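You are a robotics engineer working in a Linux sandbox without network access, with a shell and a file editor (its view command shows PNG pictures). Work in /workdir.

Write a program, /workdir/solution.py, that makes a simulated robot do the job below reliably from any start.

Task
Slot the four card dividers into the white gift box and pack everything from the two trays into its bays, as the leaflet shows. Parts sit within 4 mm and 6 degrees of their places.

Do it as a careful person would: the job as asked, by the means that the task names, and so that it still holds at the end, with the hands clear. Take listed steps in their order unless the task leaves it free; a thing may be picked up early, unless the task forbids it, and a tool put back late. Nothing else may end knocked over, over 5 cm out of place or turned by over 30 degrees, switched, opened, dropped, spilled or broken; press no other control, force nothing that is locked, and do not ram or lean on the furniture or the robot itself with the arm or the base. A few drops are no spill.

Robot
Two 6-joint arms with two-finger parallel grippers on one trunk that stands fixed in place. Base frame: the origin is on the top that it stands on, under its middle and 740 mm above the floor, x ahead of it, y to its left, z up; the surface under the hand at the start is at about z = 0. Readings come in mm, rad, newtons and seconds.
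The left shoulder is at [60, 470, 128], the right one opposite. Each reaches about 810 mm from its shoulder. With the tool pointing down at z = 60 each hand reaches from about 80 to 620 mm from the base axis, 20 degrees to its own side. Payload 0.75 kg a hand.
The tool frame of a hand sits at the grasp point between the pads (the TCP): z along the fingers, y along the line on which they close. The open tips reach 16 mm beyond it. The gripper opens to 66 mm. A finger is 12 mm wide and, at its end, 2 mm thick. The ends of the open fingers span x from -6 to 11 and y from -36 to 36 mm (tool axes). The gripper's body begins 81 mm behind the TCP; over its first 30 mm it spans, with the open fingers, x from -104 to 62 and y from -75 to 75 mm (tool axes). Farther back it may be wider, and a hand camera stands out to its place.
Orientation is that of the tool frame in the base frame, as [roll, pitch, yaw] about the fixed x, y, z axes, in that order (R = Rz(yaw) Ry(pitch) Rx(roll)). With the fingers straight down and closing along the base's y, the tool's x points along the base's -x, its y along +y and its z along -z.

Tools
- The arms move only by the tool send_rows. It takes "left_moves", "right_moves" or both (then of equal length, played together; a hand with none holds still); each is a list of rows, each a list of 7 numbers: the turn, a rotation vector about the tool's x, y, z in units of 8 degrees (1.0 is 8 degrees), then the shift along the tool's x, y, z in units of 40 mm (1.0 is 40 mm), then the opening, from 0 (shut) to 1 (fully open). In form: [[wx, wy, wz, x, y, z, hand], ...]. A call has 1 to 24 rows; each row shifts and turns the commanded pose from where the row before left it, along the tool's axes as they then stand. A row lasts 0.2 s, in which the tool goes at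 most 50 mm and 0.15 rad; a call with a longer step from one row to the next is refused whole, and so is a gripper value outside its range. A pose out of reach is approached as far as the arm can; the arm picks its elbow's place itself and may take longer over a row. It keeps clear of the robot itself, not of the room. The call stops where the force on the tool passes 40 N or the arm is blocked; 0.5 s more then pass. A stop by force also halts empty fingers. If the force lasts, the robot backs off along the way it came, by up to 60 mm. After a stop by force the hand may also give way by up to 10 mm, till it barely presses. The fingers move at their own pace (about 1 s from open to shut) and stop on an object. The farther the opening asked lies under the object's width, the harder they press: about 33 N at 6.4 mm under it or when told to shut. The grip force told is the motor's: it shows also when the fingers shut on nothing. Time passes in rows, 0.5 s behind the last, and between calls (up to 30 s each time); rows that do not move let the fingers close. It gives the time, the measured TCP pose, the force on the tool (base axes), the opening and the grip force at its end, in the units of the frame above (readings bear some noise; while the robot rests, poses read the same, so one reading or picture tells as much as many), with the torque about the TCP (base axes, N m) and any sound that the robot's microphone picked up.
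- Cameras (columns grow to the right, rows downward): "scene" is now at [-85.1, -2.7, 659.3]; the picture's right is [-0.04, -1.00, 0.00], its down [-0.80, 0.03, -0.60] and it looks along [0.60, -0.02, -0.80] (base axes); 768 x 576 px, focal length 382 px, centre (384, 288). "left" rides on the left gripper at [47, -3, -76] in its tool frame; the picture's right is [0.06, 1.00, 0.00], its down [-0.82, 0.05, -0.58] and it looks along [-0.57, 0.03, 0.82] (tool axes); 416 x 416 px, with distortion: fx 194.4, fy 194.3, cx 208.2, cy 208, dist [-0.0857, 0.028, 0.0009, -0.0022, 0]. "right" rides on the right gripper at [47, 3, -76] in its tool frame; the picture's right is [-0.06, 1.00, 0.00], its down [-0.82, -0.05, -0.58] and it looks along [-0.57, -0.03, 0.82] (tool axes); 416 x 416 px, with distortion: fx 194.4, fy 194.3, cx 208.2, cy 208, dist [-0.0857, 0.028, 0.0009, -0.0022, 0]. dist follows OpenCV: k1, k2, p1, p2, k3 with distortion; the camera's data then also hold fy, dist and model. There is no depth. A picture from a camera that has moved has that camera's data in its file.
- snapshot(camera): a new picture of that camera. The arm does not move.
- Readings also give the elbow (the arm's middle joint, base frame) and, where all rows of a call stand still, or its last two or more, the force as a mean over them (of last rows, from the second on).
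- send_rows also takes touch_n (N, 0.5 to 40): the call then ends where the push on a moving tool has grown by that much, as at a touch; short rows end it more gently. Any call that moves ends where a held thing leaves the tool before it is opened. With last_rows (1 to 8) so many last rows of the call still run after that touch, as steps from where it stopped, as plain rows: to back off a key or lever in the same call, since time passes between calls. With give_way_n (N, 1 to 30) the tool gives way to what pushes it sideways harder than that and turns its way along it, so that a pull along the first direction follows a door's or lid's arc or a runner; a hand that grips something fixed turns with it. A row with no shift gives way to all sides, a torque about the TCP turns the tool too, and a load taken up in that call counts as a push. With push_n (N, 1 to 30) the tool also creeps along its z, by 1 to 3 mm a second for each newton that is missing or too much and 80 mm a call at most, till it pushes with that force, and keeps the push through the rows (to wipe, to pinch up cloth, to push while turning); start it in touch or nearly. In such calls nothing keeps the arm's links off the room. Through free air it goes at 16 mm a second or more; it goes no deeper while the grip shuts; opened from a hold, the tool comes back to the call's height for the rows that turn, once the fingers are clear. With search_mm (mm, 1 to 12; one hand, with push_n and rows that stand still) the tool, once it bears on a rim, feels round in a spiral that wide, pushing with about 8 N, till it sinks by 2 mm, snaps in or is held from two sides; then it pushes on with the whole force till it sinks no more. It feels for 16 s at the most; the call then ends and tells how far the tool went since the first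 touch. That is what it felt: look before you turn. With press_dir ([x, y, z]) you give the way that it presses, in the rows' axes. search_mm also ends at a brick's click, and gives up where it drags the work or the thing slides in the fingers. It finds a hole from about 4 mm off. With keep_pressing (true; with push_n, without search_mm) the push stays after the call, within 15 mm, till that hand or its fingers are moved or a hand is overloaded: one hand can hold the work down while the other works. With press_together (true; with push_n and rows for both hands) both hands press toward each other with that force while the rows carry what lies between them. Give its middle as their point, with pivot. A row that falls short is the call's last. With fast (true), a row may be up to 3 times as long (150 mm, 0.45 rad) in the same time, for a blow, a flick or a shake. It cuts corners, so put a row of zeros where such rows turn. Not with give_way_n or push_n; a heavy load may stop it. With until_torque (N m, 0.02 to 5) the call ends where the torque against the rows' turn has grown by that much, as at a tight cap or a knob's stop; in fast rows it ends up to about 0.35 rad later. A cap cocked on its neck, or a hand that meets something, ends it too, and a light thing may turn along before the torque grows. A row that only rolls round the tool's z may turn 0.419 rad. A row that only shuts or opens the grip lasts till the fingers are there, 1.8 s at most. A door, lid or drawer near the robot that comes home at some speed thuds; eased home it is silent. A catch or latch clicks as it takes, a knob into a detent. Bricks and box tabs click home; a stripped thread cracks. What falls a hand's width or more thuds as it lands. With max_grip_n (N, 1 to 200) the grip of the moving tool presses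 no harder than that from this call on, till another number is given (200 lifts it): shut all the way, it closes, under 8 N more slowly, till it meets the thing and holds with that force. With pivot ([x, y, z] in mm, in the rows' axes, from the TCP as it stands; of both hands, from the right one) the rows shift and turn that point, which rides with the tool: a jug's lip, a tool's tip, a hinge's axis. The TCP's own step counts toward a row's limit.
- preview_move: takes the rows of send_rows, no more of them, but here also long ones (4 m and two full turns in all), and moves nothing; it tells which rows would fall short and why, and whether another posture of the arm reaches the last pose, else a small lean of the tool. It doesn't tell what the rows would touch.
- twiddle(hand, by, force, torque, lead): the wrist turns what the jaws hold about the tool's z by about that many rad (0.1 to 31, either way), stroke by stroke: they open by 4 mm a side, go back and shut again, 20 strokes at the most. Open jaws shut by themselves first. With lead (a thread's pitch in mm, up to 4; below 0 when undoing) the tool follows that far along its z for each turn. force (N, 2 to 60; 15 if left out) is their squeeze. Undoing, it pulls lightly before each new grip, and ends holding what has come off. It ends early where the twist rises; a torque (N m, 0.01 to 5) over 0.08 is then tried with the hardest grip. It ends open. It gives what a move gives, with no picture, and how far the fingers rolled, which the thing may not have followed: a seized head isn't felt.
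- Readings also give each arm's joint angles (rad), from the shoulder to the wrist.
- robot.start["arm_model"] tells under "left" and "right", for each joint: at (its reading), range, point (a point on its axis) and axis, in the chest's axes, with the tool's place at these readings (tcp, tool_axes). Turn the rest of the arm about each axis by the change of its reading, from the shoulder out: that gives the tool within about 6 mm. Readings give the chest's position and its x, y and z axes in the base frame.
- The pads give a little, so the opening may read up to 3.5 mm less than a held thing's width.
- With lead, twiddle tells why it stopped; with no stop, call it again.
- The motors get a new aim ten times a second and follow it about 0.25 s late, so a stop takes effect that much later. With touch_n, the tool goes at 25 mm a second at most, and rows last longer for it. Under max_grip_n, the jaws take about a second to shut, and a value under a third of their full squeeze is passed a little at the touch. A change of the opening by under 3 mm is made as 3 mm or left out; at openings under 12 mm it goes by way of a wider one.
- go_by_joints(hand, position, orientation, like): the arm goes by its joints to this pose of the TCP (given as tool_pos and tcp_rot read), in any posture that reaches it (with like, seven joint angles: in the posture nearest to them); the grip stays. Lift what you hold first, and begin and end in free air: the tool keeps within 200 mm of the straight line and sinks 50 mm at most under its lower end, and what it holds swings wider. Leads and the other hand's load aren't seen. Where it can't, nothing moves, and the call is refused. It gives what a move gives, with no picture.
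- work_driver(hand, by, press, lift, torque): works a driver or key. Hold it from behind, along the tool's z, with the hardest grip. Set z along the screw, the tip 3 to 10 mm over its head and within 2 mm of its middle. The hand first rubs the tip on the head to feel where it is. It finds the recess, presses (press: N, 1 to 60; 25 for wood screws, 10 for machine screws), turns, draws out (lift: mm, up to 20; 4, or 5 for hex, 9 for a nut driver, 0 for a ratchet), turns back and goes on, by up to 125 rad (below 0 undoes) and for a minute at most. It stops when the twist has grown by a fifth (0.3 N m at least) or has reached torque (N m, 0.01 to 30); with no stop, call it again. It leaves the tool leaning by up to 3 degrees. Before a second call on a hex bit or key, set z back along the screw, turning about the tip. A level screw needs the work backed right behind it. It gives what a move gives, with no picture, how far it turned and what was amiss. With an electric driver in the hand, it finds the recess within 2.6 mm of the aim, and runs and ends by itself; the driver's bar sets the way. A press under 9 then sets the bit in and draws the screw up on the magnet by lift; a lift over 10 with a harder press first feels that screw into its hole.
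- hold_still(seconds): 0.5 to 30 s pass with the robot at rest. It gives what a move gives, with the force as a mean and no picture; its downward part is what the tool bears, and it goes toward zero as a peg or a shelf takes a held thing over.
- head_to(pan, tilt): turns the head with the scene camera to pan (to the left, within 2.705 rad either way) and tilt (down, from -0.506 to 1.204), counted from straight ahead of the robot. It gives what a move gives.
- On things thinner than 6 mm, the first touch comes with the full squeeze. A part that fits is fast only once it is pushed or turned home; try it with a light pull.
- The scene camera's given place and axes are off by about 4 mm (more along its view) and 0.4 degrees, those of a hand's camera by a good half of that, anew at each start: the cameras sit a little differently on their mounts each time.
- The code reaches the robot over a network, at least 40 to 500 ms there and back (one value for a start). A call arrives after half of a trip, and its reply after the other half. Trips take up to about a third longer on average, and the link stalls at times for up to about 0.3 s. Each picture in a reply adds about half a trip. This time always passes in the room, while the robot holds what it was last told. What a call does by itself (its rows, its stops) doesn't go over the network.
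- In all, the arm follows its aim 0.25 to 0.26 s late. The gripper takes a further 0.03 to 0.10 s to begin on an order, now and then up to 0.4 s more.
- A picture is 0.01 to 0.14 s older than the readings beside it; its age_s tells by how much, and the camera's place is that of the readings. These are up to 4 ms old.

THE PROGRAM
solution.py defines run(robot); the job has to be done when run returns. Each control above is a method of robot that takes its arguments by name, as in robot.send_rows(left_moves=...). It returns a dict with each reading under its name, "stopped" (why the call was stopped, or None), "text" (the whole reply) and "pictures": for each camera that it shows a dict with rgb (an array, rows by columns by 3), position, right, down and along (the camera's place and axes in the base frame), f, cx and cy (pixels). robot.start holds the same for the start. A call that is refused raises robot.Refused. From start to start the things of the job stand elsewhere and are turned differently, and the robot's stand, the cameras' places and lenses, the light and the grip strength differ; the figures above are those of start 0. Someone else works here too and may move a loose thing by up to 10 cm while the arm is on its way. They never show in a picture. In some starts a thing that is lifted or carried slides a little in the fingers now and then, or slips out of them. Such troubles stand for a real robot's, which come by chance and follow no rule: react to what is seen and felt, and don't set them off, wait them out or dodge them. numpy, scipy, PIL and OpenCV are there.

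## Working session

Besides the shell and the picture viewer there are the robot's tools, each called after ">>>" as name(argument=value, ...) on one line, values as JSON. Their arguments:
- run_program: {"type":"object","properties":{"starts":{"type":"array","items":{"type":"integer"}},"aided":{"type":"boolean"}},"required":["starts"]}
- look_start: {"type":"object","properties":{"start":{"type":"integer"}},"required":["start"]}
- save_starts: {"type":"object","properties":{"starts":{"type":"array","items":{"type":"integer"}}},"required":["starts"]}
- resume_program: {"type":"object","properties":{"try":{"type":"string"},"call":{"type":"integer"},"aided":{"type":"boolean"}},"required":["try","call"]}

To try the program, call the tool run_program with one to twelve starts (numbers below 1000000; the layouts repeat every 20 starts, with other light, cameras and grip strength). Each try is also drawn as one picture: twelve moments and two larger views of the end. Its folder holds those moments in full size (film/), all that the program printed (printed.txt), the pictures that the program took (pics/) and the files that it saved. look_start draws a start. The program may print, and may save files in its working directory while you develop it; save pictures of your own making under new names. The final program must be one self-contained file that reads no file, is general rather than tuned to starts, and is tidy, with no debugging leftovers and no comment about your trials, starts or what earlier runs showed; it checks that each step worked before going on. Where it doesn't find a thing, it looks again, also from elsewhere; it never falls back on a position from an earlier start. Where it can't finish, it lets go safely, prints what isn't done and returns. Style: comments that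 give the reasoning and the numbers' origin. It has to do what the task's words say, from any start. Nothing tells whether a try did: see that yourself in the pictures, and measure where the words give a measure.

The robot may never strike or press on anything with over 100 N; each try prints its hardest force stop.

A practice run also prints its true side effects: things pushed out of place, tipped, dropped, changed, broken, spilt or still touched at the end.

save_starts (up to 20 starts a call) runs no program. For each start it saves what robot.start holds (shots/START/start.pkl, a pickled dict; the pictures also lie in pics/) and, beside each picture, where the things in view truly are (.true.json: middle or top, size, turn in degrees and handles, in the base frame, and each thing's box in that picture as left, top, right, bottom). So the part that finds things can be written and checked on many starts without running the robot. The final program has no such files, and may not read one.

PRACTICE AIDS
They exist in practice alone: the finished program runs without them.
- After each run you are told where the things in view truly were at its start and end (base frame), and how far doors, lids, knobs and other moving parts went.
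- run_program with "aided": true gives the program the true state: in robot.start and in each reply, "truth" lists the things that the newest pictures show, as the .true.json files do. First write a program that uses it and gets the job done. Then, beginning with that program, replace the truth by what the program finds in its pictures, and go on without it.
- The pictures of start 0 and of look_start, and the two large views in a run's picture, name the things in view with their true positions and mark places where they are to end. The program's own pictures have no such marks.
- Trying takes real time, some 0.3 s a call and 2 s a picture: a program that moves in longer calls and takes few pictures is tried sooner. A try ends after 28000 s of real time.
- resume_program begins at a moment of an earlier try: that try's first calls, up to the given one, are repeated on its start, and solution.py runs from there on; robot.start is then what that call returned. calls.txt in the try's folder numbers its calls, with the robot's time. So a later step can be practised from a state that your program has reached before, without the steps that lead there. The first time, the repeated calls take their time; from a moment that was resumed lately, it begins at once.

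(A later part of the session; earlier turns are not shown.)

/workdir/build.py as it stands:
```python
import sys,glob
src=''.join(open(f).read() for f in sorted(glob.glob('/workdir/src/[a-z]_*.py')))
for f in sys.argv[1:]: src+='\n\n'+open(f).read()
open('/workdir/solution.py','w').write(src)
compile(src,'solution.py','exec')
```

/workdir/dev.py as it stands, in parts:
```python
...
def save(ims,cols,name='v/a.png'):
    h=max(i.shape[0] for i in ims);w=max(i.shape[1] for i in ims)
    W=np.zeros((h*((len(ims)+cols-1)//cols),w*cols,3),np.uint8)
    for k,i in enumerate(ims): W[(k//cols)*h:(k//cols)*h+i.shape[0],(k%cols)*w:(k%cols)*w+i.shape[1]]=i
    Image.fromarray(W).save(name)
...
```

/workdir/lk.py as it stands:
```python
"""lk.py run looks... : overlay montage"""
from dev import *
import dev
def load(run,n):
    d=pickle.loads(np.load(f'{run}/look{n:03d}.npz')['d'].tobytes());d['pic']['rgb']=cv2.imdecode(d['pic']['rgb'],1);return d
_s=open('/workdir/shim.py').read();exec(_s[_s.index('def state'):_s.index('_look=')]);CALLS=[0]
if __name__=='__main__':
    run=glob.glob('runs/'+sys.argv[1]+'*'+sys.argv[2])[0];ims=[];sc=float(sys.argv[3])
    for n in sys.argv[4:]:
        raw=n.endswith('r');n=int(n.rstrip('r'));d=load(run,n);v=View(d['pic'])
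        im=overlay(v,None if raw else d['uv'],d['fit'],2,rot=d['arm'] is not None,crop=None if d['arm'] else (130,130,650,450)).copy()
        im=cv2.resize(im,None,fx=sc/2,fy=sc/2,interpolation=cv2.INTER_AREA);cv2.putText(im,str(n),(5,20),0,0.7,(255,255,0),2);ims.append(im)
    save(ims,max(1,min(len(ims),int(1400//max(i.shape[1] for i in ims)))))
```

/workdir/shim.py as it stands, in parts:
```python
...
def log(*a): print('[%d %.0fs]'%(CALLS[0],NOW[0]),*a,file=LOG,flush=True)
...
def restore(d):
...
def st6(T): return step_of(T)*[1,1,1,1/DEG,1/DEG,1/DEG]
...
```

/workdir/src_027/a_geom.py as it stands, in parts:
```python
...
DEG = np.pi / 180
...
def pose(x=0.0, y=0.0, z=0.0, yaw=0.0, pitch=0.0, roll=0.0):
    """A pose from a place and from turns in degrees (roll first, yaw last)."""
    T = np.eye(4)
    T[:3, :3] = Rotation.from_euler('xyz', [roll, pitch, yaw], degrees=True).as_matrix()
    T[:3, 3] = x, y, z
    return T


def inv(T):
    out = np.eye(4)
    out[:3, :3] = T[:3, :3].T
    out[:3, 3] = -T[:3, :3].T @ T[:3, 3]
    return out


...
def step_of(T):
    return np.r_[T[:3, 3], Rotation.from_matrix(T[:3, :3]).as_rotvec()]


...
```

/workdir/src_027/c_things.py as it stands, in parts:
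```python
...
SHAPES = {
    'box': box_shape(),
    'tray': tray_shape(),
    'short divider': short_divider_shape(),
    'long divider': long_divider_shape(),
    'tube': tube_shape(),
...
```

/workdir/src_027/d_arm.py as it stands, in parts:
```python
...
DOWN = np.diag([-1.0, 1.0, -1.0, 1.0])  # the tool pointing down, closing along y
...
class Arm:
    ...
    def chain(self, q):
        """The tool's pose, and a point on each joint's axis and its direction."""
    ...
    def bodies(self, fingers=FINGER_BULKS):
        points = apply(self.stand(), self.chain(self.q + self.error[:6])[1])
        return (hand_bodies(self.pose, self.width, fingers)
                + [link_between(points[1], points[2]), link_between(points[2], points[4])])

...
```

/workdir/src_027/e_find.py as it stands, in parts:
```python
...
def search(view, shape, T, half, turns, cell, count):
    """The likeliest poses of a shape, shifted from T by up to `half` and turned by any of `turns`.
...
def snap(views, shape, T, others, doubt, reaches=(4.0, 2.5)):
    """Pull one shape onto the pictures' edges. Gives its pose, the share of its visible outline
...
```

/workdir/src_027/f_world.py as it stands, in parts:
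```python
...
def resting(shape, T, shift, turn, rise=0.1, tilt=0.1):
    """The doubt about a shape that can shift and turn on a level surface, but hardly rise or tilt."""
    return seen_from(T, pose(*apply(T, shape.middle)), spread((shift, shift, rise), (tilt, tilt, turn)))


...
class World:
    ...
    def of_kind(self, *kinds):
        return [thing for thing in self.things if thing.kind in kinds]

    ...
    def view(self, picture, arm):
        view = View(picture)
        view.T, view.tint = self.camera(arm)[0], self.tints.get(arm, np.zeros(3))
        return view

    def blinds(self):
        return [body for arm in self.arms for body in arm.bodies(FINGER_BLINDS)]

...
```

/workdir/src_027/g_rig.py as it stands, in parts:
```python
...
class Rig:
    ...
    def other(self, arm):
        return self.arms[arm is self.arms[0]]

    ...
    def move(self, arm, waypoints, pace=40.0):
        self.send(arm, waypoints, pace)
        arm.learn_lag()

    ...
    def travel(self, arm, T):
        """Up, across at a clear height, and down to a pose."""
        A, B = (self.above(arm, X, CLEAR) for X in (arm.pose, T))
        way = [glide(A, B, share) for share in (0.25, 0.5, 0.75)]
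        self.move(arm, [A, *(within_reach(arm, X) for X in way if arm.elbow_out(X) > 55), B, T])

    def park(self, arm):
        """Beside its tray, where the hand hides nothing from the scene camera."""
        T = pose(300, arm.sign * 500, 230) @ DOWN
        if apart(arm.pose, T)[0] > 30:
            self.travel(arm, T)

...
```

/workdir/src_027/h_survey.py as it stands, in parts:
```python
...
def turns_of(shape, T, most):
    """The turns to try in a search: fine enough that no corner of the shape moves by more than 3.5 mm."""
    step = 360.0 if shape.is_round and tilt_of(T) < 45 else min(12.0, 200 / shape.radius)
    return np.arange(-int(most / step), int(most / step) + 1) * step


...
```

```bash
cd /workdir && awk '/CHECKPOINT 10$/,/CHECKPOINT 11$/' runs/027_start28/log.txt | grep -vE "\] look|force" | sed -E 's/ +/ /g' | cut -c1-150 | head -50; echo; awk '/CHECKPOINT 17$/,0' runs/027_start26/log.txt | grep -iE "batt|TROUBLE|look over" | sed -E 's/ +/ /g' | cut -c1-150 | head -40
```

```text
[734 1449s] CHECKPOINT 10
[734 1449s] route 7.6 s None
[734 1449s] == ease cotton buds [-12.4 8.4 0.1 0. 0. 0. ]
[739 1472s] follow cotto 0.02/135 on 0.59 
[754 1509s] drag [12.8 -8.8 -0. ] went [ 18.1 -14.5 -0. ]
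[755 1512s] STOPPED stopped in row 7 (right hand): the held thing left the tool; the commanded pose is now the measured one
[755 1512s] TROUBLE the right arm was stopped: stopped in row 7 (right hand): the held thing left the tool; the commanded pose is now the measured one
[763 1530s] SEEK tray 0.36 [ 6.4 -13.8 0.2 0.3 0.2 -1.2]
[763 1530s] SEEK cotton buds 0.03 False
[763 1530s] route 11.6 s [ 32.2 -40.2 4. 0. 0. 0. ]
[764 1547s] == take cotton buds right [ 332.8 -223.2 12.4] grip [ 0. 0. 25.] [ 0.1 -0.1 -2.6] w 27
[766 1551s] follow cotto 0.03/120 on 0.55 
[766 1551s] TROUBLE the cotton buds is not where it was
[771 1562s] SEEK cotton buds 0.03 False
[771 1562s] SEEK cotton buds 0.03 [ 101. -259.6 -4.3 -0. 0.1 0.5]
[777 1576s] examine 1 0.00
[777 1576s] examine 25 0.51
[777 1576s] RECOVERED cotton buds 21 s [ 268.7 -190. 57.7] yaw -1 tilt 0 
[777 1576s] route 7.4 s None
[777 1576s] == ease cotton buds [-12.9 27.1 -0. 0. 0. 0. ]
[782 1614s] follow cotto 0.14/191 on 0.67 
[789 1636s] drag [ 11. -24.2 -0. ] went [ 7.7 -28.3 -0. ]
[794 1642s] follow cotto 0.10/207 on 0.57 
[794 1642s] EASED cotton buds 0.10/207 [-3.6 -3. 1.2 1.3 0.2 -2.5]
[794 1642s] TROUBLE no hand can take the cotton buds to its place
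[799 1657s] SEEK cotton buds 0.10 False
[799 1657s] SEEK cotton buds 0.10 [ 161.6 -257.1 -43.8 -1.6 0.1 1.8]
[805 1670s] examine 1 0.00
[805 1670s] examine 25 0.00
[811 1701s] examine 1 0.93
[811 1701s] RECOVERED cotton buds 20 s [ 418.5 -482.6 12.7] yaw -2 tilt 3 
[811 1701s] route 13.1 s [ 32.2 -40.2 4. 0. 0. 0. ]
[812 1717s] == take cotton buds right [ 418.5 -482.6 12.7] grip [ 0. 0. 25.] [-2.7 0.4 -2.1] w 27
[814 1720s] follow cotto 0.97/120 on 1.00 
[818 1727s] follow cotto 0.95/129 on 1.00 
[821 1732s] follow cotto 0.84/131 on 1.00 
[822 1736s] gripped 26.2 6.1 [ 0.4 -1.1 1. -2.2 -1.3 0.4]
[824 1740s] release [-0.1 0. 29.3 0. 0. 0. ] bottom 33.3 at [ 32.2 -40.2 4. ]
[828 1749s] follow cotto 0.68/236 on 0.82 
[828 1749s] inspect z 98.0 off [-2.1 0. 0.5 -0.2 -0.6 -0. ] miss 2.3 slid 0.8 inhand [-0.1 -1. 0.5]
[833 1757s] follow cotto 0.64/233 on 0.83 
[833 1757s] inspect z 71.3 off [-0.4 -0.1 0. 0. 0. 0. ] miss 0.4 slid 0.1 inhand [-0.1 -1. 0.5]
[839 1767s] follow cotto 0.66/228 on 0.82 
[839 1767s] inspect z 42.6 off [-0.7 -0.1 0.1 -0.5 -0.1 -0.1] miss 0.7 slid 0.4 inhand [-0.2 -0.8 0.4]
[843 1772s] follow cotto 0.66/226 on 0.82 
[843 1772s] inspect z 32.7 off [ 0. -0.3 0.1 0.1 0.1 0. ] miss 0.4 slid 0.1 inhand [-0.3 -0.7 0.4]
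[845 1775s] opened 
[850 1782s] follow cotto 0.84/189 on 0.85 
[850 1782s] PLACED cotton buds 0.84/189 [-0.7 0. -0. -0. 0. -0.3]
[850 1782s] CHECKPOINT 11

[1266 1952s] == take battery left [284.6 360.3 36.2] grip [ 0. 0. 66.] [-0.3 0.2 -0.3] w 28
[1268 1956s] follow batte 0.94/113 on 0.93 TRUE [-43.8 378.9 36.6] yaw 0 tilt 0 est [-44.9 378.4 36.7]
[1272 1961s] follow batte 0.88/119 on 0.88 TRUE [-43.8 378.9 36.6] yaw 0 tilt 0 est [-44.7 378.6 36.7]
[1276 1967s] follow batte 0.83/121 on 0.85 TRUE [-43.8 378.9 36.6] yaw 0 tilt 0 est [-44.5 378.6 36.7]
[1281 1976s] look 420 left fit 0.75 innov 0.2 0.07 batte:0.18
[1281 1976s] CHASED battery from 0.18 by [-0.1 0.1 -5.9 -0. 0.3 0. ]
[1281 1976s] follow batte 0.90/121 on 1.00 TRUE [-202.1 20.2 51.3] yaw 0 tilt 2 est [-203.1 20.1 50.8]
[1283 1978s] follow batte 0.90/122 on 1.00 TRUE [-203.1 19. 46.3] yaw 0 tilt 1 est [-203.5 18.8 45.7]
[1286 1982s] follow batte 0.87/122 on 1.00 TRUE [-203.1 18.9 32.3] yaw 0 tilt 0 est [-204.4 18.4 31.7]
[1292 1988s] follow batte 0.94/114 on 1.00 TRUE [-203.1 19.1 32.3] yaw 0 tilt 0 est [-204.4 18.5 32.2]
[1292 1988s] PLACED battery 0.94/114 [-0.1 0.3 -0.1 -0. 0. -0.1]
[1293 1993s] == take battery right [125. 0.3 31.9] grip [ 0. 0. 66.] [-0. 0. -0.1] w 28
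[1295 1998s] follow batte 0.95/111 on 1.00 TRUE [-203.1 19. 32.2] yaw 0 tilt 0 est [-204.3 18.6 32. ]
[1300 2004s] follow batte 0.93/118 on 1.00 TRUE [-203.1 19. 32.2] yaw 0 tilt 0 est [-204.1 18.6 32. ]
[1304 2010s] follow batte 0.93/122 on 1.00 TRUE [-203.1 18.9 32.2] yaw 0 tilt 0 est [-204. 18.5 32. ]
[1311 2023s] follow batte 0.62/194 on 0.80 TRUE [ 35.4 -75. 133.9] yaw 0 tilt 0 est [ 35.5 -75.3 134.1]
[1317 2031s] follow batte 0.63/177 on 0.79 TRUE [ 33.4 -77.9 102.9] yaw 0 tilt 1 est [ 34. -77.8 103. ]
[1322 2037s] follow batte 0.61/178 on 0.77 TRUE [ 32.4 -77.9 73.9] yaw 0 tilt 0 est [ 32.7 -78. 73.2]
[1327 2043s] follow batte 0.59/148 on 0.77 TRUE [ 33.4 -77.9 49.9] yaw 0 tilt 0 est [ 33.3 -77.6 49.1]
[1334 2051s] CHASED battery from 0.61 by [ 0.3 -5.7 -0.7 -5.3 0.1 0.5]
[1334 2051s] follow batte 0.88/102 on 0.79 TRUE [ 33.4 -77.8 35.8] yaw 0 tilt 0 est [ 33.9 -80.1 35. ]
[1334 2051s] PLACED battery 0.88/102 [ 0.5 -5.1 -0.9 -4.4 0.2 0.4]
[1334 2051s] TROUBLE no hand can take the battery to its place
[1339 2066s] TROUBLE no hand can take the battery to its place
[1342 2071s] TROUBLE no hand can take the battery to its place
[1345 2077s] TROUBLE no hand can take the battery to its place
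[1462 2239s] == look over
[1472 2261s] TROUBLE no hand can take the battery to its place
[1476 2270s] TROUBLE no hand can take the battery to its place
[1482 2278s] FINAL battery [ 34.8 -110. 3.1 -0.1 0.6 -1. ] 0.90
[1482 2278s] FINAL battery [ 34.5 -83.7 3.2 -5.7 -0.1 0.2] 0.78
```

```bash
cd /workdir && cat src/h_survey.py; grep -h TROUBLE runs/027_start2[1-46-9]/log.txt | sed -E 's/^\[[^]]*\] //' | sort | uniq -c
```

```text
# ----------------------------------------------------------------------------
# Taking stock, and finding again what has moved
# ----------------------------------------------------------------------------
# How many there are of each small thing, and how it is turned on its tray.
KIT = {'tube': (2, 0), 'charger': (2, 0), 'insert': (1, 0), 'dental kit': (1, 0), 'comb': (1, 0),
       'cotton buds': (1, 0), 'cable': (1, 90), 'tea': (1, 90), 'towel': (2, 0), 'battery': (2, 0), 'bottle': (2, 0)}
# The dividers stand in a rack, 32 mm apart. One looks like the next, so they are sought together.
RACK = [('long divider', pose())] + [('short divider', pose(-32.3 * k, yaw=-90)) for k in (1, 2, 3)]
RACK_SHAPE = joined([(SHAPES[kind], T) for kind, T in RACK])
# The axes of a thing that can point up when it has toppled.
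UP, SIDES, SLANTS = (0, 0, 1), [(0, 1, 0), (0, -1, 0), (1, 0, 0), (-1, 0, 0)], [(0, 0.6, 0.8), (0, -0.6, 0.8)]
TOPPLED = {'battery': SIDES, 'tea': SIDES, 'charger': SIDES, 'insert': SIDES, 'bottle': SIDES[:1],
           'short divider': SIDES[:2], 'long divider': SIDES[2:]}


def stance(thing, T):
    """Of the axes of a thing that can point up, the one that comes nearest to it at a pose."""
    return max([UP] + TOPPLED.get(thing.kind, []), key=lambda up: T[2, :3] @ up)


def laid(world, shape, T, up):
    """The pose nearest to T in which a shape rests with a given axis of its own pointing up."""
    axis = T[:3, :3] @ up
    turn = unit(np.cross(axis, (0, 0, 1))) * np.arccos(np.clip(axis[2], -1, 1))
    T = about(apply(T, shape.middle), twist(np.r_[0, 0, 0, turn])) @ T
    return raised(T, world.level(shape, T) - (T[2, 3] if up == UP else lowest(shape, T)))


def turns_of(shape, T, most):
    """The turns to try in a search: fine enough that no corner of the shape moves by more than 3.5 mm."""
    step = 360.0 if shape.is_round and tilt_of(T) < 45 else min(12.0, 200 / shape.radius)
    return np.arange(-int(most / step), int(most / step) + 1) * step


def sightings(world, view, shape, T, half, turn, count):
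    """Scored poses of a shape within `half` mm and `turn` degrees of T, the best first."""
    others, turns, found = world.bodies() + world.blinds(), turns_of(shape, T, turn), []
    peaks = [(score, raised(X, world.level(shape, X) - world.level(shape, T)))
             for score, X in search(view, shape, T, half, turns, 4 if shape.radius > LARGE else 2, 6 * count)]
    for score, X in itertools.islice((peak for peak in peaks if world.is_free(shape, peak[1])), count):
        X, match, points = snap([view], shape, X, others, resting(shape, X, 4, 3))
        if match > 0.4 and points > 13 and world.is_free(shape, X):
            found.append((match + 0.5 * score, X))
    return sorted(found, key=lambda item: -item[0])


def missing(world):
    wanted = dict({kind: count for kind, (count, _) in KIT.items()}, **{'long divider': 1, 'box': 1, 'tray': 2})
    return [kind for kind, count in wanted.items() if len(world.of_kind(kind)) < count]


def find_furniture(world, picture):
    """The box in the middle and a tray on either side of it. Each teaches the camera's pose and tint for the next."""
    for kind, y in (('box', -40), ('tray', 290), ('tray', -350)):
        if not any(abs(thing.pose[1, 3] - y) < 170 for thing in world.of_kind(kind)):
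            view = world.look(picture, None) if world.things else world.view(picture, None)
            for _, T in sightings(world, view, SHAPES[kind], pose(330, y), 160, 25, 12)[:1]:
                world.add(kind, laid(world, SHAPES[kind], T, UP))


def find_kit(world, view, trays, turn):
    """Look for all that is missing on and around trays. The surest sighting takes its place first."""
    found = []
    for tray, kind in itertools.product(trays, missing(world)):
        floor = pose(*tray.pose[:2, 3], FLOOR, yaw_of(tray.pose))
        if kind == 'long divider':
            found += [(score + 0.2, kind, T) for score, T in sightings(world, view, RACK_SHAPE, floor, 140, turn, 4)]
        elif kind in KIT:
            count, yaw = KIT[kind]
            found += [(score, kind, T) for score, T in
                      sightings(world, view, SHAPES[kind], floor @ pose(yaw=yaw), 140, turn, count + 3)]
    for score, kind, T in sorted(found, key=lambda item: -item[0]):
        parts = RACK if kind == 'long divider' else [(kind, pose())]
        if score > 0.7 and kind in missing(world) and all(world.is_free(SHAPES[k], T @ X) for k, X in parts):
            for k, X in parts:
                world.add(k, T @ X)


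def viewpoint(arm, target, yaw, pitch, distance, roll=0.0):
    """A tool pose from which the hand's camera has a target in the open part of its picture."""
    T = pose(0, 0, 0, yaw, pitch, roll) @ DOWN
    camera = T @ arm.mount
    ray = camera[:3, :3] @ unit(np.array([0, -0.3, 1]))
    return within_reach(arm, shifted(T, target - distance * ray - camera[:3, 3]))


def close_views(rig, point):
    """Views of a point from the nearer free hand, from one side after another."""
    for arm in sorted(rig.arms, key=lambda arm: (rig.held(arm) is not None, -arm.sign * point[1]))[:1]:
        for yaw, pitch in ((0, -10), (-70, -10), (-30, -30)):
            rig.travel(arm, viewpoint(arm, point, arm.sign * yaw, pitch, 260))
            yield rig.look(arm)


def calibrate(rig, arm):
    """Pictures of the known things from different postures teach the arm's errors."""
    world = rig.world
    box = world.box.pose[:3, 3]
    tray = max((thing.pose[:3, 3] for thing in world.of_kind('tray')), key=lambda place: arm.sign * place[1])
    pictures, aligned, agreed = [rig.picture(arm)], 0, 0
    for share, yaw, pitch, roll, distance in ((0.3, -20, 0, 0, 330), (0, 20, -15, 0, 270), (0, -80, 0, 0, 270),
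                                              (1, -80, -25, 0, 290), (1, -35, -10, -15, 270), (1, 0, -15, 0, 260)):
        rig.travel(arm, viewpoint(arm, tray + share * (box - tray), arm.sign * yaw, pitch, distance, arm.sign * roll))
        pictures.append(rig.picture(arm))
        aligned += world.align_fingers(pictures, arm)
        agreed += world.look(pictures[-1], arm, rough=agreed < 2).fit > 0.6
    if agreed < 4 or not aligned:
        raise Trouble("the %s hand's pictures do not agree with the scene" % arm.side)


def take_stock(rig):
    """Find everything, first with the scene camera and then, for what is missing, from the hands."""
    world = rig.world
    for arm in rig.arms:
        rig.park(arm)
    for turn in (12, 45):
        if missing(world):
            picture = rig.picture(None)
            find_furniture(world, picture)
            find_kit(world, world.look(picture, None), world.of_kind('tray'), turn)
            world.look(picture, None)
    if set(FURNITURE) & set(missing(world)):
        raise Trouble('the box and both trays were not found')
    for arm in rig.arms:
        calibrate(rig, arm)
        rig.park(arm)
    for tray in world.of_kind('tray'):
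        for view in close_views(rig, tray.pose[:3, 3]) if missing(world) else ():
            find_kit(world, view, [tray], 45)
    review(rig)


def seek(world, view, thing, half):
    """Where a thing has been shifted to, within `half` mm of where it last was; None if it isn't seen."""
    shape, was_lost, thing.lost = world.loaded(thing), thing.lost, True
    T = laid(world, shape, thing.pose, stance(thing, thing.pose))
    found = sightings(world, view, shape, T, half, 30 if thing.kind in FURNITURE else 90, 6)
    thing.lost = was_lost
    return next((X for score, X in found if score > 0.7), None)


def falls(world, view, thing, spot):
    """Rough poses into which a thing may have fallen near a spot: at any height, turned over by a quarter at most."""
    shape, found = thing.shape, []
    for up, rise in itertools.product([UP, *SLANTS, *TOPPLED.get(thing.kind, [])], (0, 20, 45)):
        if thing.pose[2, :3] @ up > -0.5:
            T = raised(laid(world, shape, shifted(thing.pose, spot - thing.middle), up), rise)
            peaks = search(view, shape, T, 120, turns_of(shape, T, 180 if shape.is_round else 90), 2, 8)
            found += itertools.islice((peak for peak in peaks if world.is_free(shape, raised(peak[1], 10))), 2)
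    return [T for _, T in sorted(found, key=lambda peak: -peak[0])[:8]]


def examine(world, views, thing, guesses):
    """Fit rough poses of a thing to several views. Gives the likeliest, with a score; lying plainly counts for it."""
    shape, others, found = thing.shape, world.bodies() + world.blinds(), [(0.0, None)]
    for T, scales in itertools.product(guesses, ((0.3,), (10, 5))):
        for scale in scales:
            T, match, points = home_in(views, shape, T, others, resting(shape, T, 5, 5, scale, scale))
        flat = laid(world, shape, T, stance(thing, T))
        rise = lowest(shape, T) - lowest(shape, flat)
        plain = abs(rise) < 3 and apart(T, flat)[1] < 4
        propped = rise > -4 and gap([(shape, T)], world.bodies()) < 4
        if match > 0.4 and points > 60 and (plain or propped) and world.is_free(shape, raised(T, 0 if plain else 3)):
            found.append((match + 0.1 * plain + 0.05 * (tilt_of(T) < 45) + 0.1 * np.log(points / 200), flat if plain else T))
    return max(found, key=lambda item: item[0])


def recover(rig, thing, overview):
    """Find a lost thing. It may lie on anything and at any slant, so views from several sides must agree on it."""
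    world = rig.world
    sighted = [T for T in (seek(world, overview, thing, half) for half in (120, 260)) if T is not None]
    for T in [thing.pose] + sighted[-1:]:
        spot = apply(T, thing.shape.middle) * (1, 1, 0)
        views = list(close_views(rig, spot))
        score, best = examine(world, views, thing, sighted)
        if score < 0.75:
            best = examine(world, views, thing, sum((falls(world, view, thing, spot) for view in views), sighted))[1]
        if best is not None:
            return world.stand(thing, best, resting(thing.shape, best, 1.5, 1.5, 1, 1.5))
    raise Trouble('the %s cannot be found' % thing.kind)


def review(rig):
    """Check what is believed against the scene camera, and seek what has moved or is lost."""
    world = rig.world
    for arm in rig.arms:
        rig.park(arm)
    picture = rig.picture(None)
    view = world.look(picture, None)
    for thing in world.known():
        # What is in the box is mostly hidden from here, so a poor match says little about it.
        exposed = thing is world.box or not (thing.rides_on(world.box) or thing.holder in rig.arms)
        least, *unevenness = (0.55, 0.1, 0.1) if thing.kind in FURNITURE else (0.35, 1, 2)
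        T = seek(world, view, thing, 120) if exposed and world.support(thing, 10) < least else None
        if T is not None:
            world.stand(thing, T, resting(thing.shape, T, 3, 2, *unevenness))
            view = world.look(picture, None)
    for thing in world.things:
        if thing.lost:
            recover(rig, thing, view)
      9 TROUBLE no hand can take the battery to its place
      1 TROUBLE no hand can take the cotton buds to its place
      1 TROUBLE the battery has moved
      1 TROUBLE the cotton buds is not where it was
      1 TROUBLE the insert is not where it was
      2 TROUBLE the long divider does not go into its place
      1 TROUBLE the right arm was stopped: stopped in row 7 (right hand): the held thing left the tool; the commanded pose is now the measured one
```

```bash
cd /workdir && export OMP_NUM_THREADS=1 OPENBLAS_NUM_THREADS=1; head -22 runs/027_start28/log.txt | cut -c1-150; grep -E "SEEK|cotto" runs/027_start28/log.txt | head -12 | cut -c1-150; rm -f v/a.png; python3 lk.py 027 start28 2.6 3
```

```text
[5 10s] look 0 scene fit 0.77 innov 6.6 0.44 
[5 10s] look 1 scene fit 0.76 innov 4.8 0.64 
[5 10s] look 2 scene fit 0.74 innov 1.6 0.15 
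[5 10s] look 3 scene fit 0.81 innov 0.4 0.03 
[6 10s] look 4 scene fit 0.81 innov 0.3 0.03 
[6 10s] look 5 scene fit 0.82 innov 0.2 0.02 
[9 21s] look 6 left fit 0.77 innov 6.4 1.68 
[11 25s] look 7 left fit 0.76 innov 1.0 0.49 
[13 31s] look 8 left fit 0.75 innov 1.2 0.67 
[15 35s] look 9 left fit 0.75 innov 1.6 0.26 tray:0.19
[17 39s] look 10 left fit 0.70 innov 0.2 0.17 
[19 43s] look 11 left fit 0.79 innov 0.3 0.19 
[23 52s] look 12 right fit 0.75 innov 4.0 3.87 
[25 57s] look 13 right fit 0.77 innov 1.9 0.36 
[27 63s] look 14 right fit 0.68 innov 2.0 0.18 
[29 67s] look 15 right fit 0.73 innov 1.9 0.24 tray:0.00
[31 71s] look 16 right fit 0.67 innov 0.6 0.16 tray:0.06
[33 75s] look 17 right fit 0.75 innov 0.3 0.08 
[36 83s] look 18 left fit 0.79 innov 0.7 0.20 
[38 88s] look 19 left fit 0.79 innov 1.6 0.33 
[40 92s] look 20 left fit 0.80 innov 0.4 0.33 
[42 96s] look 21 right fit 0.76 innov 0.8 0.10 
[49 112s] look 24 scene fit 0.80 innov 0.5 0.04 cotto:0.06
[49 112s] SEEK cotton buds 0.06 False
[122 247s] look 50 right fit 0.63 innov 0.5 0.17 cotto:0.04
[129 260s] look 52 right fit 0.59 innov 0.3 0.06 cotto:0.04
[134 267s] look 54 right fit 0.60 innov 0.1 0.09 cotto:0.10
[138 280s] look 56 right fit 0.68 innov 0.2 0.02 cotto:0.01
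[143 287s] look 58 right fit 0.64 innov 0.1 0.04 cotto:0.01
[148 295s] look 60 right fit 0.63 innov 0.1 0.06 cotto:0.00
[361 700s] look 134 right fit 0.78 innov 0.2 0.08 cotto:0.02
[364 705s] look 135 right fit 0.74 innov 0.2 0.05 cotto:0.01
[368 712s] look 136 right fit 0.71 innov 0.2 0.06 cotto:0.04
[427 841s] look 153 right fit 0.81 innov 0.2 0.07 cotto:0.07
```

View /workdir/v/a.png

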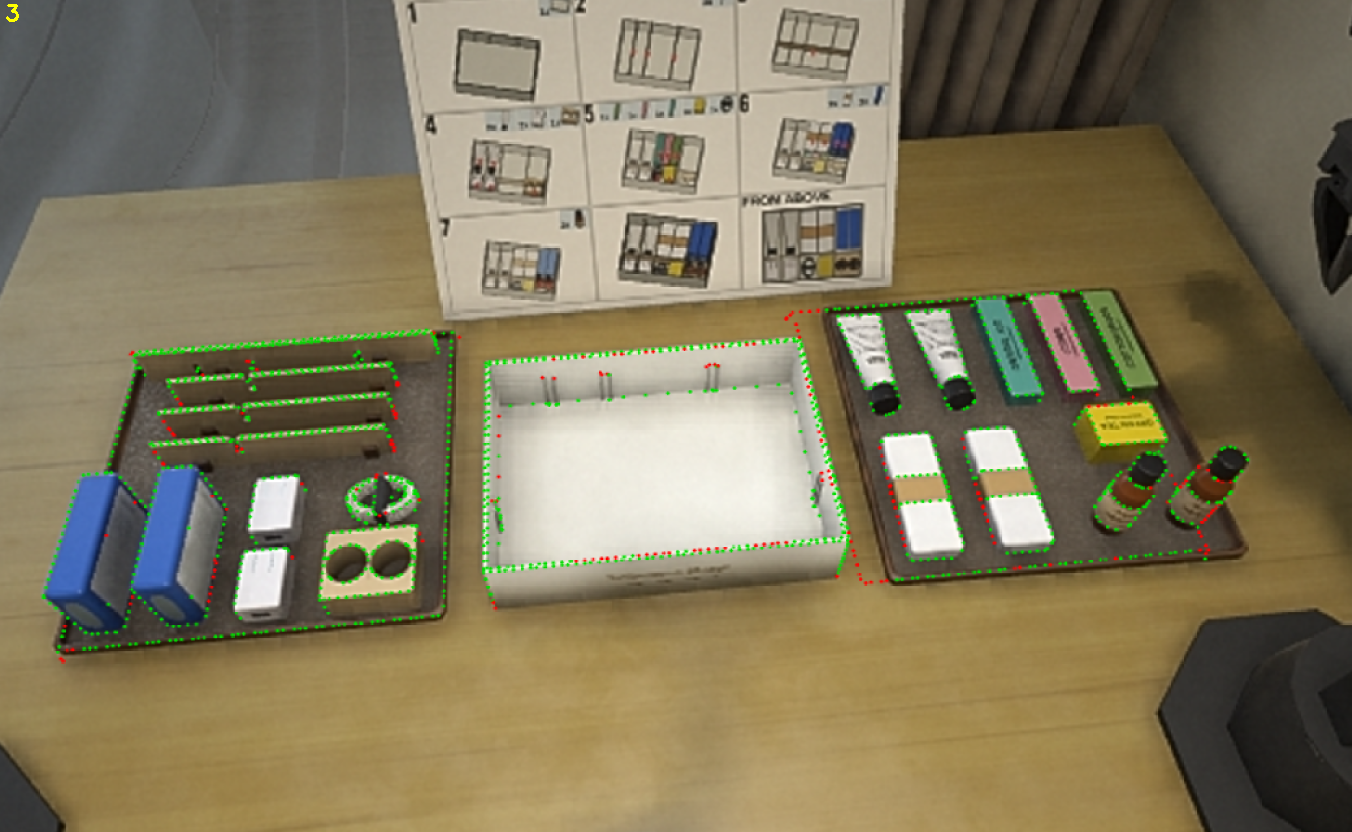

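```bash
cd /workdir && export OMP_NUM_THREADS=1 OPENBLAS_NUM_THREADS=1; cat t54.py; cat > t67.py <<'E'
from lk import *
d=load('runs/027_start28',1);w=restore(d['after']);v=w.view(d['pic'],None)
print([(t.kind,st6(t.pose)) for t in w.things], v.tint)
shape=SHAPES['tray'];T=pose(330,-350);oth=w.bodies()+w.blinds()
for sc,X in search(v,shape,T,160,turns_of(shape,T,25),4,14):
    Y,m,n=snap([v],shape,X,oth,resting(shape,X,4,3));print('%.2f'%sc,st6(X)[[0,1,5]],st6(Y)[[0,1,5]],'%.2f'%m,n)
f=restore(pickle.load(open('runs/027_start28/cp00.pkl','rb'))[0]);print([st6(t.pose) for t in f.of_kind('tray')])
for y in (-350,-356,-362):
    X=pose(350,y,0,-1);Y,m,n=snap([v],shape,X,oth,resting(shape,X,4,3));print(st6(Y)[[0,1,5]],'%.2f'%m,n)
E
python3 t67.py
```

```text
"""survey regression on the first scene picture of recorded runs"""
from lk import *
for run in sorted(glob.glob('runs/0[12]*_start*'))[-int(sys.argv[1]):]:
    try: d=load(run,0)
    except Exception: continue
    if d['arm']: continue
    w=restore(d['before']);w.things=[];w.doubt=w.doubt[:54,:54];p=d['pic']
    find_furniture(w,p);find_kit(w,w.look(p,None),w.of_kind('tray'),12);w.look(p,None)
    print(run,missing(w),' '.join('%s:%.2f'%(t.kind[:4],t.match) for t in sorted(w.things,key=lambda t:t.match)[:5]),flush=True)
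[('box', array([314.48, -48.03,  -0.07,  -0.19,   0.28,  -0.44])), ('tray', array([349.89, 252.64,   0.06,   0.08,  -0.27,  -0.03]))] [-0.13 -0.1  -0.05]
0.22 [ 346.   -350.      1.02] [ 343.1  -353.51    0.64] 0.60 239
0.21 [ 346.   -270.     -3.05] [ 345.38 -271.08   -3.01] 0.35 219
0.17 [ 346.   -326.      2.03] [ 343.43 -326.25   -0.07] 0.63 228
0.17 [ 342.   -218.      2.03] [ 342.16 -223.23   -0.16] 0.27 225
0.16 [ 366. -218.    0.] [ 364.37 -221.23   -2.  ] 0.28 197
0.16 [ 370.   -274.      2.03] [ 367.97 -277.77    1.69] 0.21 212
0.16 [ 418.   -274.     -2.03] [ 416.65 -275.27   -2.34] 0.13 208
0.14 [ 482.   -218.      1.02] [ 480.32 -221.      2.05] 0.17 197
0.14 [ 426.   -218.      1.02] [ 428.87 -223.18    0.81] 0.14 205
0.14 [ 222.   -350.     -1.02] [ 223.98 -356.03    0.62] 0.28 256
0.14 [ 342.   -378.     -1.02] [ 343.47 -372.12   -0.01] 0.55 237
0.14 [ 302.   -354.     -2.03] [ 304.84 -356.72   -1.94] 0.31 247
0.14 [ 342.   -398.     -1.02] [ 343.36 -396.11    0.01] 0.41 236
0.14 [ 482.   -278.     -2.03] [ 480.22 -275.63   -0.37] 0.21 196
[array([353.91, 257.1 ,  -0.  ,   0.34,  -0.52,  -0.23]), array([ 344.89, -321.51,    0.02,   -0.16,    0.05,   -0.35])]
[ 344.24 -351.32   -0.67] 0.64 237
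[ 344.29 -358.16   -1.04] 0.77 236
[ 344.28 -358.26   -1.04] 0.78 236
```

```bash
cd /workdir && cat > x8.py <<'E'
np.set_printoptions(precision=2, suppress=True, linewidth=200)
def run(robot):
    rig=Rig(robot);out=open('log.txt','w')
    for arm in rig.arms:
        rig.park(rig.other(arm))
        rig.travel(arm,pose(220,0,120)@DOWN)
        A=arm.chain(arm.aim)[0]
        for y,yaw,pitch,z in itertools.product((0,90,-90),(0,90,-90),(-24,-16,-8,0,16),(22,140)):
            poses=[A]+[pose(x,y,z,yaw,pitch)@DOWN for x in range(220,-1,-10)]
            rows=[[*map(float,s[3:]/(8*DEG)),*map(float,s[:3]/40),1] for s in (step_of(inv(a)@b) for a,b in zip(poses,poses[1:]))]
            try: r=robot.preview_move(**{arm.side+'_moves':rows});t=r['text']
            except robot.Refused as e: t='REFUSED %s'%e
            print(arm.side,y,yaw,pitch,z,repr(t),file=out,flush=True)
    arm=rig.arms[1]
    rig.move(arm,[pose(150,0,60,0,-16)@DOWN])
    call=rig.call
    def c(*a,**k):
        r=call(*a,**k);print('REAL',repr(r['text'][:500]),r['stopped'],[k for k in r],file=out,flush=True);return r
    rig.call=c
    for x in (120,100,80,60,100,150):
        rig.move(arm,[pose(x,0,60,0,-16)@DOWN],10);print('AT',x,arm.reading[:3,3],(arm.aim-arm.q)*1000,file=out,flush=True)
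E
python3 build.py x8.py
```

```text
(no output)
```

>>> run_program(starts=[20], aided=true)

```text
start 20: the program ran to its end; ended at 48 s after 193 calls; force stops 0; side effects: none; picture: runs/028_start20/film.png
truly, at the start (base frame, mm): white gift box middle [377.0, -21.0, 31.0], turned -78.0 degrees; short divider middle [442.0, 290.0, 22.0], turned -90.0 degrees; short divider middle [410.0, 290.0, 22.0], turned -90.0 degrees; short divider middle [378.0, 291.0, 22.0], turned -90.0 degrees; long divider middle [475.0, 290.0, 22.0], turned -90.0 degrees; bottle insert middle [259.0, 204.0, 19.0], turned -90.0 degrees; gift bottle middle [255.0, -384.0, 46.0], turned -87.0 degrees; gift bottle middle [258.0, -444.0, 46.0], turned -87.0 degrees; spare battery middle [287.0, 399.0, 36.0], turned -90.0 degrees; travel charger middle [322.0, 283.0, 16.0], turned -90.0 degrees; cream gift tube middle [418.0, -223.0, 18.0], turned -87.0 degrees; spare battery middle [286.0, 341.0, 36.0], turned -90.0 degrees; travel charger middle [258.0, 284.0, 16.0], turned -90.0 degrees; cream gift tube middle [422.0, -287.0, 18.0], turned -87.0 degrees; coiled cable middle [325.0, 203.0, 13.0], turned 0.0 degrees; tea carton middle [329.0, -411.0, 19.0], turned 3.0 degrees
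truly, at the end (base frame, mm): white gift box middle [377.0, -21.0, 31.0], turned -78.0 degrees; short divider middle [442.0, 290.0, 22.0], turned -90.0 degrees; short divider middle [410.0, 290.0, 22.0], turned -90.0 degrees; short divider middle [378.0, 291.0, 22.0], turned -90.0 degrees; long divider middle [475.0, 290.0, 22.0], turned -90.0 degrees; bottle insert middle [259.0, 204.0, 19.0], turned -90.0 degrees; spare battery middle [287.0, 399.0, 36.0], turned -90.0 degrees; travel charger middle [322.0, 283.0, 16.0], turned -90.0 degrees; cream gift tube middle [418.0, -223.0, 18.0], turned -87.0 degrees; spare battery middle [286.0, 341.0, 36.0], turned -90.0 degrees; travel charger middle [258.0, 284.0, 16.0], turned -90.0 degrees; cream gift tube middle [422.0, -287.0, 18.0], turned -87.0 degrees; coiled cable middle [325.0, 203.0, 13.0], turned 0.0 degrees; tea carton middle [329.0, -411.0, 19.0], turned 3.0 degrees; dental kit carton middle [426.0, -343.0, 13.0], turned -87.0 degrees; comb carton middle [428.0, -393.0, 13.0], turned -87.0 degrees
```

```bash
cd /workdir && f=runs/028_start20/log.txt; head -2 $f | cut -c1-1500; grep -E "^(REAL|AT)" $f | cut -c1-420 | head -14;  grep -E "^(REAL)" $f | tail -1 | cut -c500-1200
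```

```text
left 0 0 -24 22 "left hand would fall short: row 11, 12, 13, 14, 15, 16, 17, 18, 19, 20, 21, 22, 23 (row 11: the arm would meet the robot's body; short by 5.0 mm and 0.0 rad; no clear posture reaches the last pose from here)"
left 0 0 -24 140 "left hand would fall short: row 16, 17, 18, 19, 20, 21, 22, 23 (row 16: the arm would meet the robot's body; short by 9.0 mm and 0.0 rad; no clear posture reaches the last pose from here)"
REAL 't: 42.0\nleft_tool_pos: [299.4, 500.1, 231.5]\nleft_tcp_rot: [-3.14, 0.002, -3.141]\nleft_wrist_force: [-8.7, -3.0, -6.0]\nleft_mean force: [-7.69, -2.62, -6.95]\nleft_moment: [0.1, -0.29, 0.04]\nleft_gripper_width: 66.0\nleft_gripper_force: 0.1\nleft_joint angles: [-0.126, -0.389, 0.0, 1.95, 0.002, 1.581, -0.127]\nleft_elbow: [2.0, 463.1, 428.1]\nright_tool_pos: [119.7, -1.2, 60.2]\nright_tcp_rot: [-3.136, 0.2
AT 120 [119.7  -1.2  60.2] [  0.64 -41.69  -9.25  -2.37   1.15   1.22]
REAL 't: 43.4\nleft_tool_pos: [299.4, 500.1, 231.5]\nleft_tcp_rot: [-3.14, 0.002, -3.141]\nleft_wrist_force: [-7.7, -2.1, -6.9]\nleft_mean force: [-7.67, -2.42, -7.22]\nleft_moment: [0.05, -0.28, 0.05]\nleft_gripper_width: 66.0\nleft_gripper_force: 0.0\nleft_joint angles: [-0.126, -0.389, 0.0, 1.95, 0.002, 1.581, -0.127]\nleft_elbow: [2.0, 463.1, 428.1]\nright_tool_pos: [100.1, -0.3, 60.1]\nright_tcp_rot: [-3.14, 0.2
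AT 100 [100.1  -0.3  60.1] [  0.14 -24.09 -13.01   3.37   2.11  -1.5 ]
REAL 't: 44.5\nleft_tool_pos: [299.4, 500.1, 231.5]\nleft_tcp_rot: [-3.14, 0.002, -3.141]\nleft_wrist_force: [-7.1, -2.7, -6.5]\nleft_moment: [0.04, -0.29, 0.07]\nleft_gripper_width: 66.0\nleft_gripper_force: 0.0\nleft_joint angles: [-0.126, -0.389, 0.0, 1.95, 0.002, 1.581, -0.127]\nleft_elbow: [2.0, 463.1, 428.1]\nright_tool_pos: [91.6, 0.3, 60.2]\nright_tcp_rot: [3.138, 0.283, 3.138]\nright_wrist_force: [-0.2, -6.6
AT 80 [91.6  0.3 60.2] [ 23.96  -2.16 -23.87   8.82  13.95  17.08]
REAL 't: 45.7\nleft_tool_pos: [299.4, 500.1, 231.5]\nleft_tcp_rot: [-3.14, 0.002, -3.141]\nleft_wrist_force: [-7.7, -3.0, -7.0]\nleft_moment: [0.03, -0.28, 0.07]\nleft_gripper_width: 66.0\nleft_gripper_force: 0.1\nleft_joint angles: [-0.126, -0.389, 0.0, 1.95, 0.002, 1.581, -0.127]\nleft_elbow: [2.0, 463.1, 428.1]\nright_tool_pos: [93.0, 0.1, 59.9]\nright_tcp_rot: [3.138, 0.283, 3.136]\nright_wrist_force: [0.5, -4.0,
AT 60 [93.   0.1 59.9] [ 73.89   8.73 -37.88  14.49  34.75  60.84]
REAL 't: 46.9\nleft_tool_pos: [299.4, 500.1, 231.6]\nleft_tcp_rot: [-3.14, 0.002, -3.141]\nleft_wrist_force: [-7.6, -2.7, -5.6]\nleft_mean force: [-7.5, -2.26, -6.98]\nleft_moment: [0.04, -0.27, 0.01]\nleft_gripper_width: 66.0\nleft_gripper_force: 0.1\nleft_joint angles: [-0.126, -0.389, 0.0, 1.95, 0.002, 1.581, -0.127]\nleft_elbow: [2.0, 463.1, 428.1]\nright_tool_pos: [132.1, -0.2, 62.1]\nright_tcp_rot: [3.142, 0.27
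AT 100 [132.1  -0.2  62.1] [ 75.92  -4.62 -19.87   4.65  18.28  65.83]
REAL 't: 48.3\nleft_tool_pos: [299.4, 500.1, 231.6]\nleft_tcp_rot: [-3.14, 0.002, -3.141]\nleft_wrist_force: [-7.8, -1.3, -7.7]\nleft_mean force: [-7.75, -2.09, -7.07]\nleft_moment: [0.06, -0.28, 0.03]\nleft_gripper_width: 66.0\nleft_gripper_force: 0.1\nleft_joint angles: [-0.126, -0.389, 0.0, 1.95, 0.002, 1.581, -0.127]\nleft_elbow: [2.0, 463.1, 428.1]\nright_tool_pos: [179.1, -0.4, 62.9]\nright_tcp_rot: [3.141, 0.2
AT 150 [179.1  -0.4  62.9] [72.04 -2.45  1.27 -0.55 10.55 63.74]
3.9, 0.92]\nright_mom' None ['stopped', 'text', 't', 'left_tool_pos', 'left_tcp_rot', 'left_wrist_force', 'left_mean force', 'left_moment', 'left_gripper_width', 'left_gripper_force', 'left_joint angles', 'left_elbow', 'right_tool_pos', 'right_tcp_rot', 'right_wrist_force', 'right_mean force', 'right_moment', 'right_gripper_width', 'right_gripper_force', 'right_joint angles', 'right_elbow', "right joints allow a turn about the tool's z of", 'chest position', 'chest axes', 'head pan, tilt', 'truth', 'pictures']
```

```bash
cd /workdir && export OMP_NUM_THREADS=1 OPENBLAS_NUM_THREADS=1; cat > t68.py <<'E'
from dev import *
import re,collections
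D=collections.defaultdict(list);P=[]
for l in open('runs/028_start20/log.txt'):
    a=l.split()
    if a[0] not in('left','right'): continue
    y,yaw,pitch,z=map(int,a[1:5]);m=re.search(r'\(row (\d+): ([^;]*); short by ([\d.]+)',l)
    if not m: D[a[0],y,yaw,z].append('   -');continue
    x=230-10*int(m[1])+float(m[3]);body='body' in m[2]
    D[a[0],y,yaw,z].append('%4.0f%s'%(x,'' if body else m[2][:12]))
    if body: P.append((a[0],x,y,z,yaw,pitch))
for k,v in D.items(): print(k,' '.join(v))
pickle.dump(P,open('keepout.pkl','wb'))
E
python3 t68.py
```

```text
('left', 0, 0, 22)  125  118  101   81   52
('left', 0, 0, 140)   79   66   54   41   10
('left', 0, 90, 22)  106  106  106  106  105
('left', 0, 90, 140)   93joint 6 at i   96joint 6 at i   93joint 6 at i   92joint 6 at i   82joint 6 at i
('left', 0, -90, 22)  106  106  106  106  105
('left', 0, -90, 140)   50   55   56   55   54
('left', 90, 0, 22)   76   66   61   55   48
('left', 90, 0, 140)   24   10    -    -    -
('left', 90, 90, 22)   98joint 6 at i   92joint 6 at i   90joint 6 at i   82joint 6 at i   71joint 6 at i
('left', 90, 90, 140)   92joint 6 at i   92joint 6 at i   90joint 6 at i   88joint 6 at i   79joint 6 at i
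('left', 90, -90, 22)    -   12   29   35   46
('left', 90, -90, 140)    -    -    -    -    -
('left', -90, 0, 22)  101   71   61   55   48
('left', -90, 0, 140)   68   40  228the arm is s  236the arm is s  246the arm is s
('left', -90, 90, 22)  271the arm is s  257joint 2 at i  232joint 2 at i   99joint 6 at i   82joint 6 at i
('left', -90, 90, 140)  266the arm is s  260the arm is s  251the arm is s  234the arm is s   92joint 6 at i
('left', -90, -90, 22)   45   45   35   16  263the arm is s
('left', -90, -90, 140)    -    -    -  234the arm is s  264the arm is s
('right', 0, 0, 22)  125  118  101   81   52
('right', 0, 0, 140)   79   66   54   41   10
('right', 0, 90, 22)  106  106  106  106  106
('right', 0, 90, 140)   51   55   56   54   54
('right', 0, -90, 22)  106  106  106  106  105
('right', 0, -90, 140)   96joint 6 at i   98joint 6 at i   96joint 6 at i   92joint 6 at i   83joint 6 at i
('right', 90, 0, 22)  101   71   61   55   48
('right', 90, 0, 140)   68   40  227the arm is s  234the arm is s  246the arm is s
('right', 90, 90, 22)   45   44   35   16  263the arm is s
('right', 90, 90, 140)    -    -    -  234the arm is s  265the arm is s
('right', 90, -90, 22)  272joint 2 at i  257joint 2 at i  233joint 2 at i   99joint 6 at i   83joint 6 at i
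('right', 90, -90, 140)  267the arm is s  261the arm is s  250the arm is s  234the arm is s   92joint 6 at i
('right', -90, 0, 22)   76   66   62   57   48
('right', -90, 0, 140)   24   10    -    -    -
('right', -90, 90, 22)    -   13   29   35   46
('right', -90, 90, 140)    -    -    -    -    -
('right', -90, -90, 22)   98joint 6 at i   92joint 6 at i   90joint 6 at i   82joint 6 at i   71joint 6 at i
('right', -90, -90, 140)   92joint 6 at i   92joint 6 at i   90joint 6 at i   88joint 6 at i   80joint 6 at i
```

```bash
cd /workdir && ls runs/028_start20/film | tail -3; rm -f v/a.png; python3 -c "
from PIL import Image
import glob
f=sorted(glob.glob('runs/028_start20/film/*.png'));a=Image.open('runs/028_start20/film.png');print(a.size);w,h=a.size;a.crop((0,int(h*0.58),w,h)).save('v/a.png')"
```

```text
09_40s.png
10_46s.png
11_48s.png
(1280, 1000)
```

View /workdir/v/a.png

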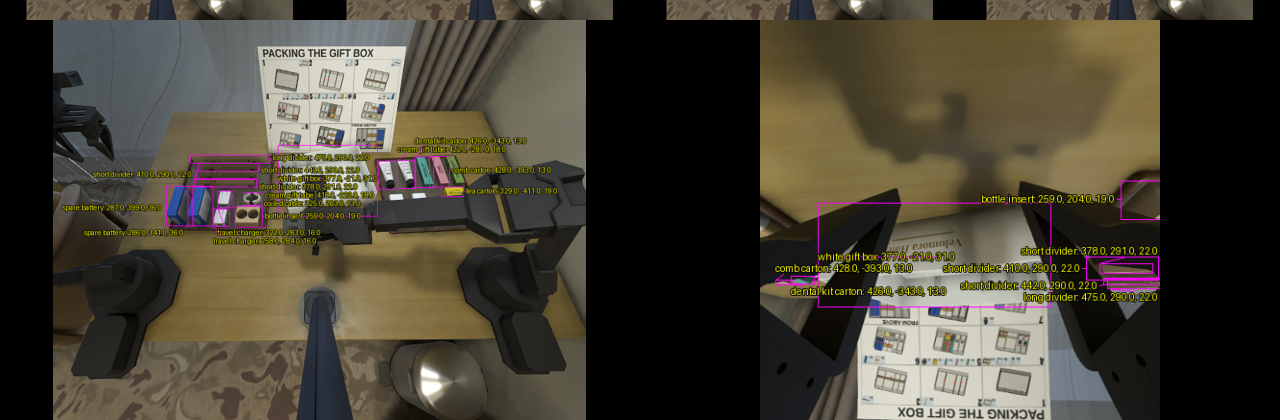

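```bash
cd /workdir && cat > x8.py <<'E'
np.set_printoptions(precision=2, suppress=True, linewidth=200)
def run(robot):
    rig=Rig(robot);out=open('log.txt','w')
    arm=rig.arms[1]
    rig.park(rig.other(arm))
    rig.travel(arm,pose(220,0,120)@DOWN)
    A=arm.chain(arm.aim)[0]
    for y,yaw,pitch,z in itertools.product((0,25,45,60,75,-25,-45,-60,-75),(0,45),(-40,-24,-16,-8,0,16),(22,60,100)):
        poses=[A]+[pose(x,y,z,yaw,pitch)@DOWN for x in range(220,-1,-10)]
        rows=[[*map(float,s[3:]/(8*DEG)),*map(float,s[:3]/40),1] for s in (step_of(inv(a)@b) for a,b in zip(poses,poses[1:]))]
        try: r=robot.preview_move(**{arm.side+'_moves':rows});t=r['text']
        except robot.Refused as e: t='REFUSED %s'%e
        print(arm.side,y,yaw,pitch,z,repr(t),file=out,flush=True)
    rig.move(arm,[pose(150,0,60,0,-16)@DOWN])
    call=rig.call
    def c(*a,**k):
        r=call(*a,**k);print('REAL',[l for l in r['text'].split('\n') if l.split(':')[0] not in r],r['stopped'],list(r)[-6:],file=out,flush=True);return r
    rig.call=c
    for x in (120,70,150):
        rig.move(arm,[pose(x,0,60,0,-16)@DOWN],10);print('AT',x,arm.reading[:3,3],(arm.aim-arm.q)*1000,file=out,flush=True)
E
python3 build.py x8.py
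```

```text
(no output)
```

>>> run_program(starts=[20], aided=true)

```text
start 20: the program ran to its end; ended at 54 s after 332 calls; force stops 0; side effects: none; picture: runs/029_start20/film.png
truly, at the start (base frame, mm): white gift box middle [377.0, -21.0, 31.0], turned -78.0 degrees; short divider middle [442.0, 290.0, 22.0], turned -90.0 degrees; short divider middle [410.0, 290.0, 22.0], turned -90.0 degrees; short divider middle [378.0, 291.0, 22.0], turned -90.0 degrees; long divider middle [475.0, 290.0, 22.0], turned -90.0 degrees; bottle insert middle [259.0, 204.0, 19.0], turned -90.0 degrees; gift bottle middle [255.0, -384.0, 46.0], turned -87.0 degrees; gift bottle middle [258.0, -444.0, 46.0], turned -87.0 degrees; spare battery middle [287.0, 399.0, 36.0], turned -90.0 degrees; travel charger middle [322.0, 283.0, 16.0], turned -90.0 degrees; cream gift tube middle [418.0, -223.0, 18.0], turned -87.0 degrees; spare battery middle [286.0, 341.0, 36.0], turned -90.0 degrees; travel charger middle [258.0, 284.0, 16.0], turned -90.0 degrees; cream gift tube middle [422.0, -287.0, 18.0], turned -87.0 degrees; coiled cable middle [325.0, 203.0, 13.0], turned 0.0 degrees; tea carton middle [329.0, -411.0, 19.0], turned 3.0 degrees
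truly, at the end (base frame, mm): white gift box middle [377.0, -21.0, 31.0], turned -78.0 degrees; short divider middle [442.0, 290.0, 22.0], turned -90.0 degrees; short divider middle [410.0, 290.0, 22.0], turned -90.0 degrees; short divider middle [378.0, 291.0, 22.0], turned -90.0 degrees; long divider middle [475.0, 290.0, 22.0], turned -90.0 degrees; bottle insert middle [259.0, 204.0, 19.0], turned -90.0 degrees; spare battery middle [287.0, 399.0, 36.0], turned -90.0 degrees; travel charger middle [322.0, 283.0, 16.0], turned -90.0 degrees; cream gift tube middle [418.0, -223.0, 18.0], turned -87.0 degrees; spare battery middle [286.0, 341.0, 36.0], turned -90.0 degrees; travel charger middle [258.0, 284.0, 16.0], turned -90.0 degrees; cream gift tube middle [422.0, -287.0, 18.0], turned -87.0 degrees; coiled cable middle [325.0, 203.0, 13.0], turned 0.0 degrees; tea carton middle [329.0, -411.0, 19.0], turned 3.0 degrees; dental kit carton middle [426.0, -343.0, 13.0], turned -87.0 degrees; comb carton middle [428.0, -393.0, 13.0], turned -87.0 degrees
```

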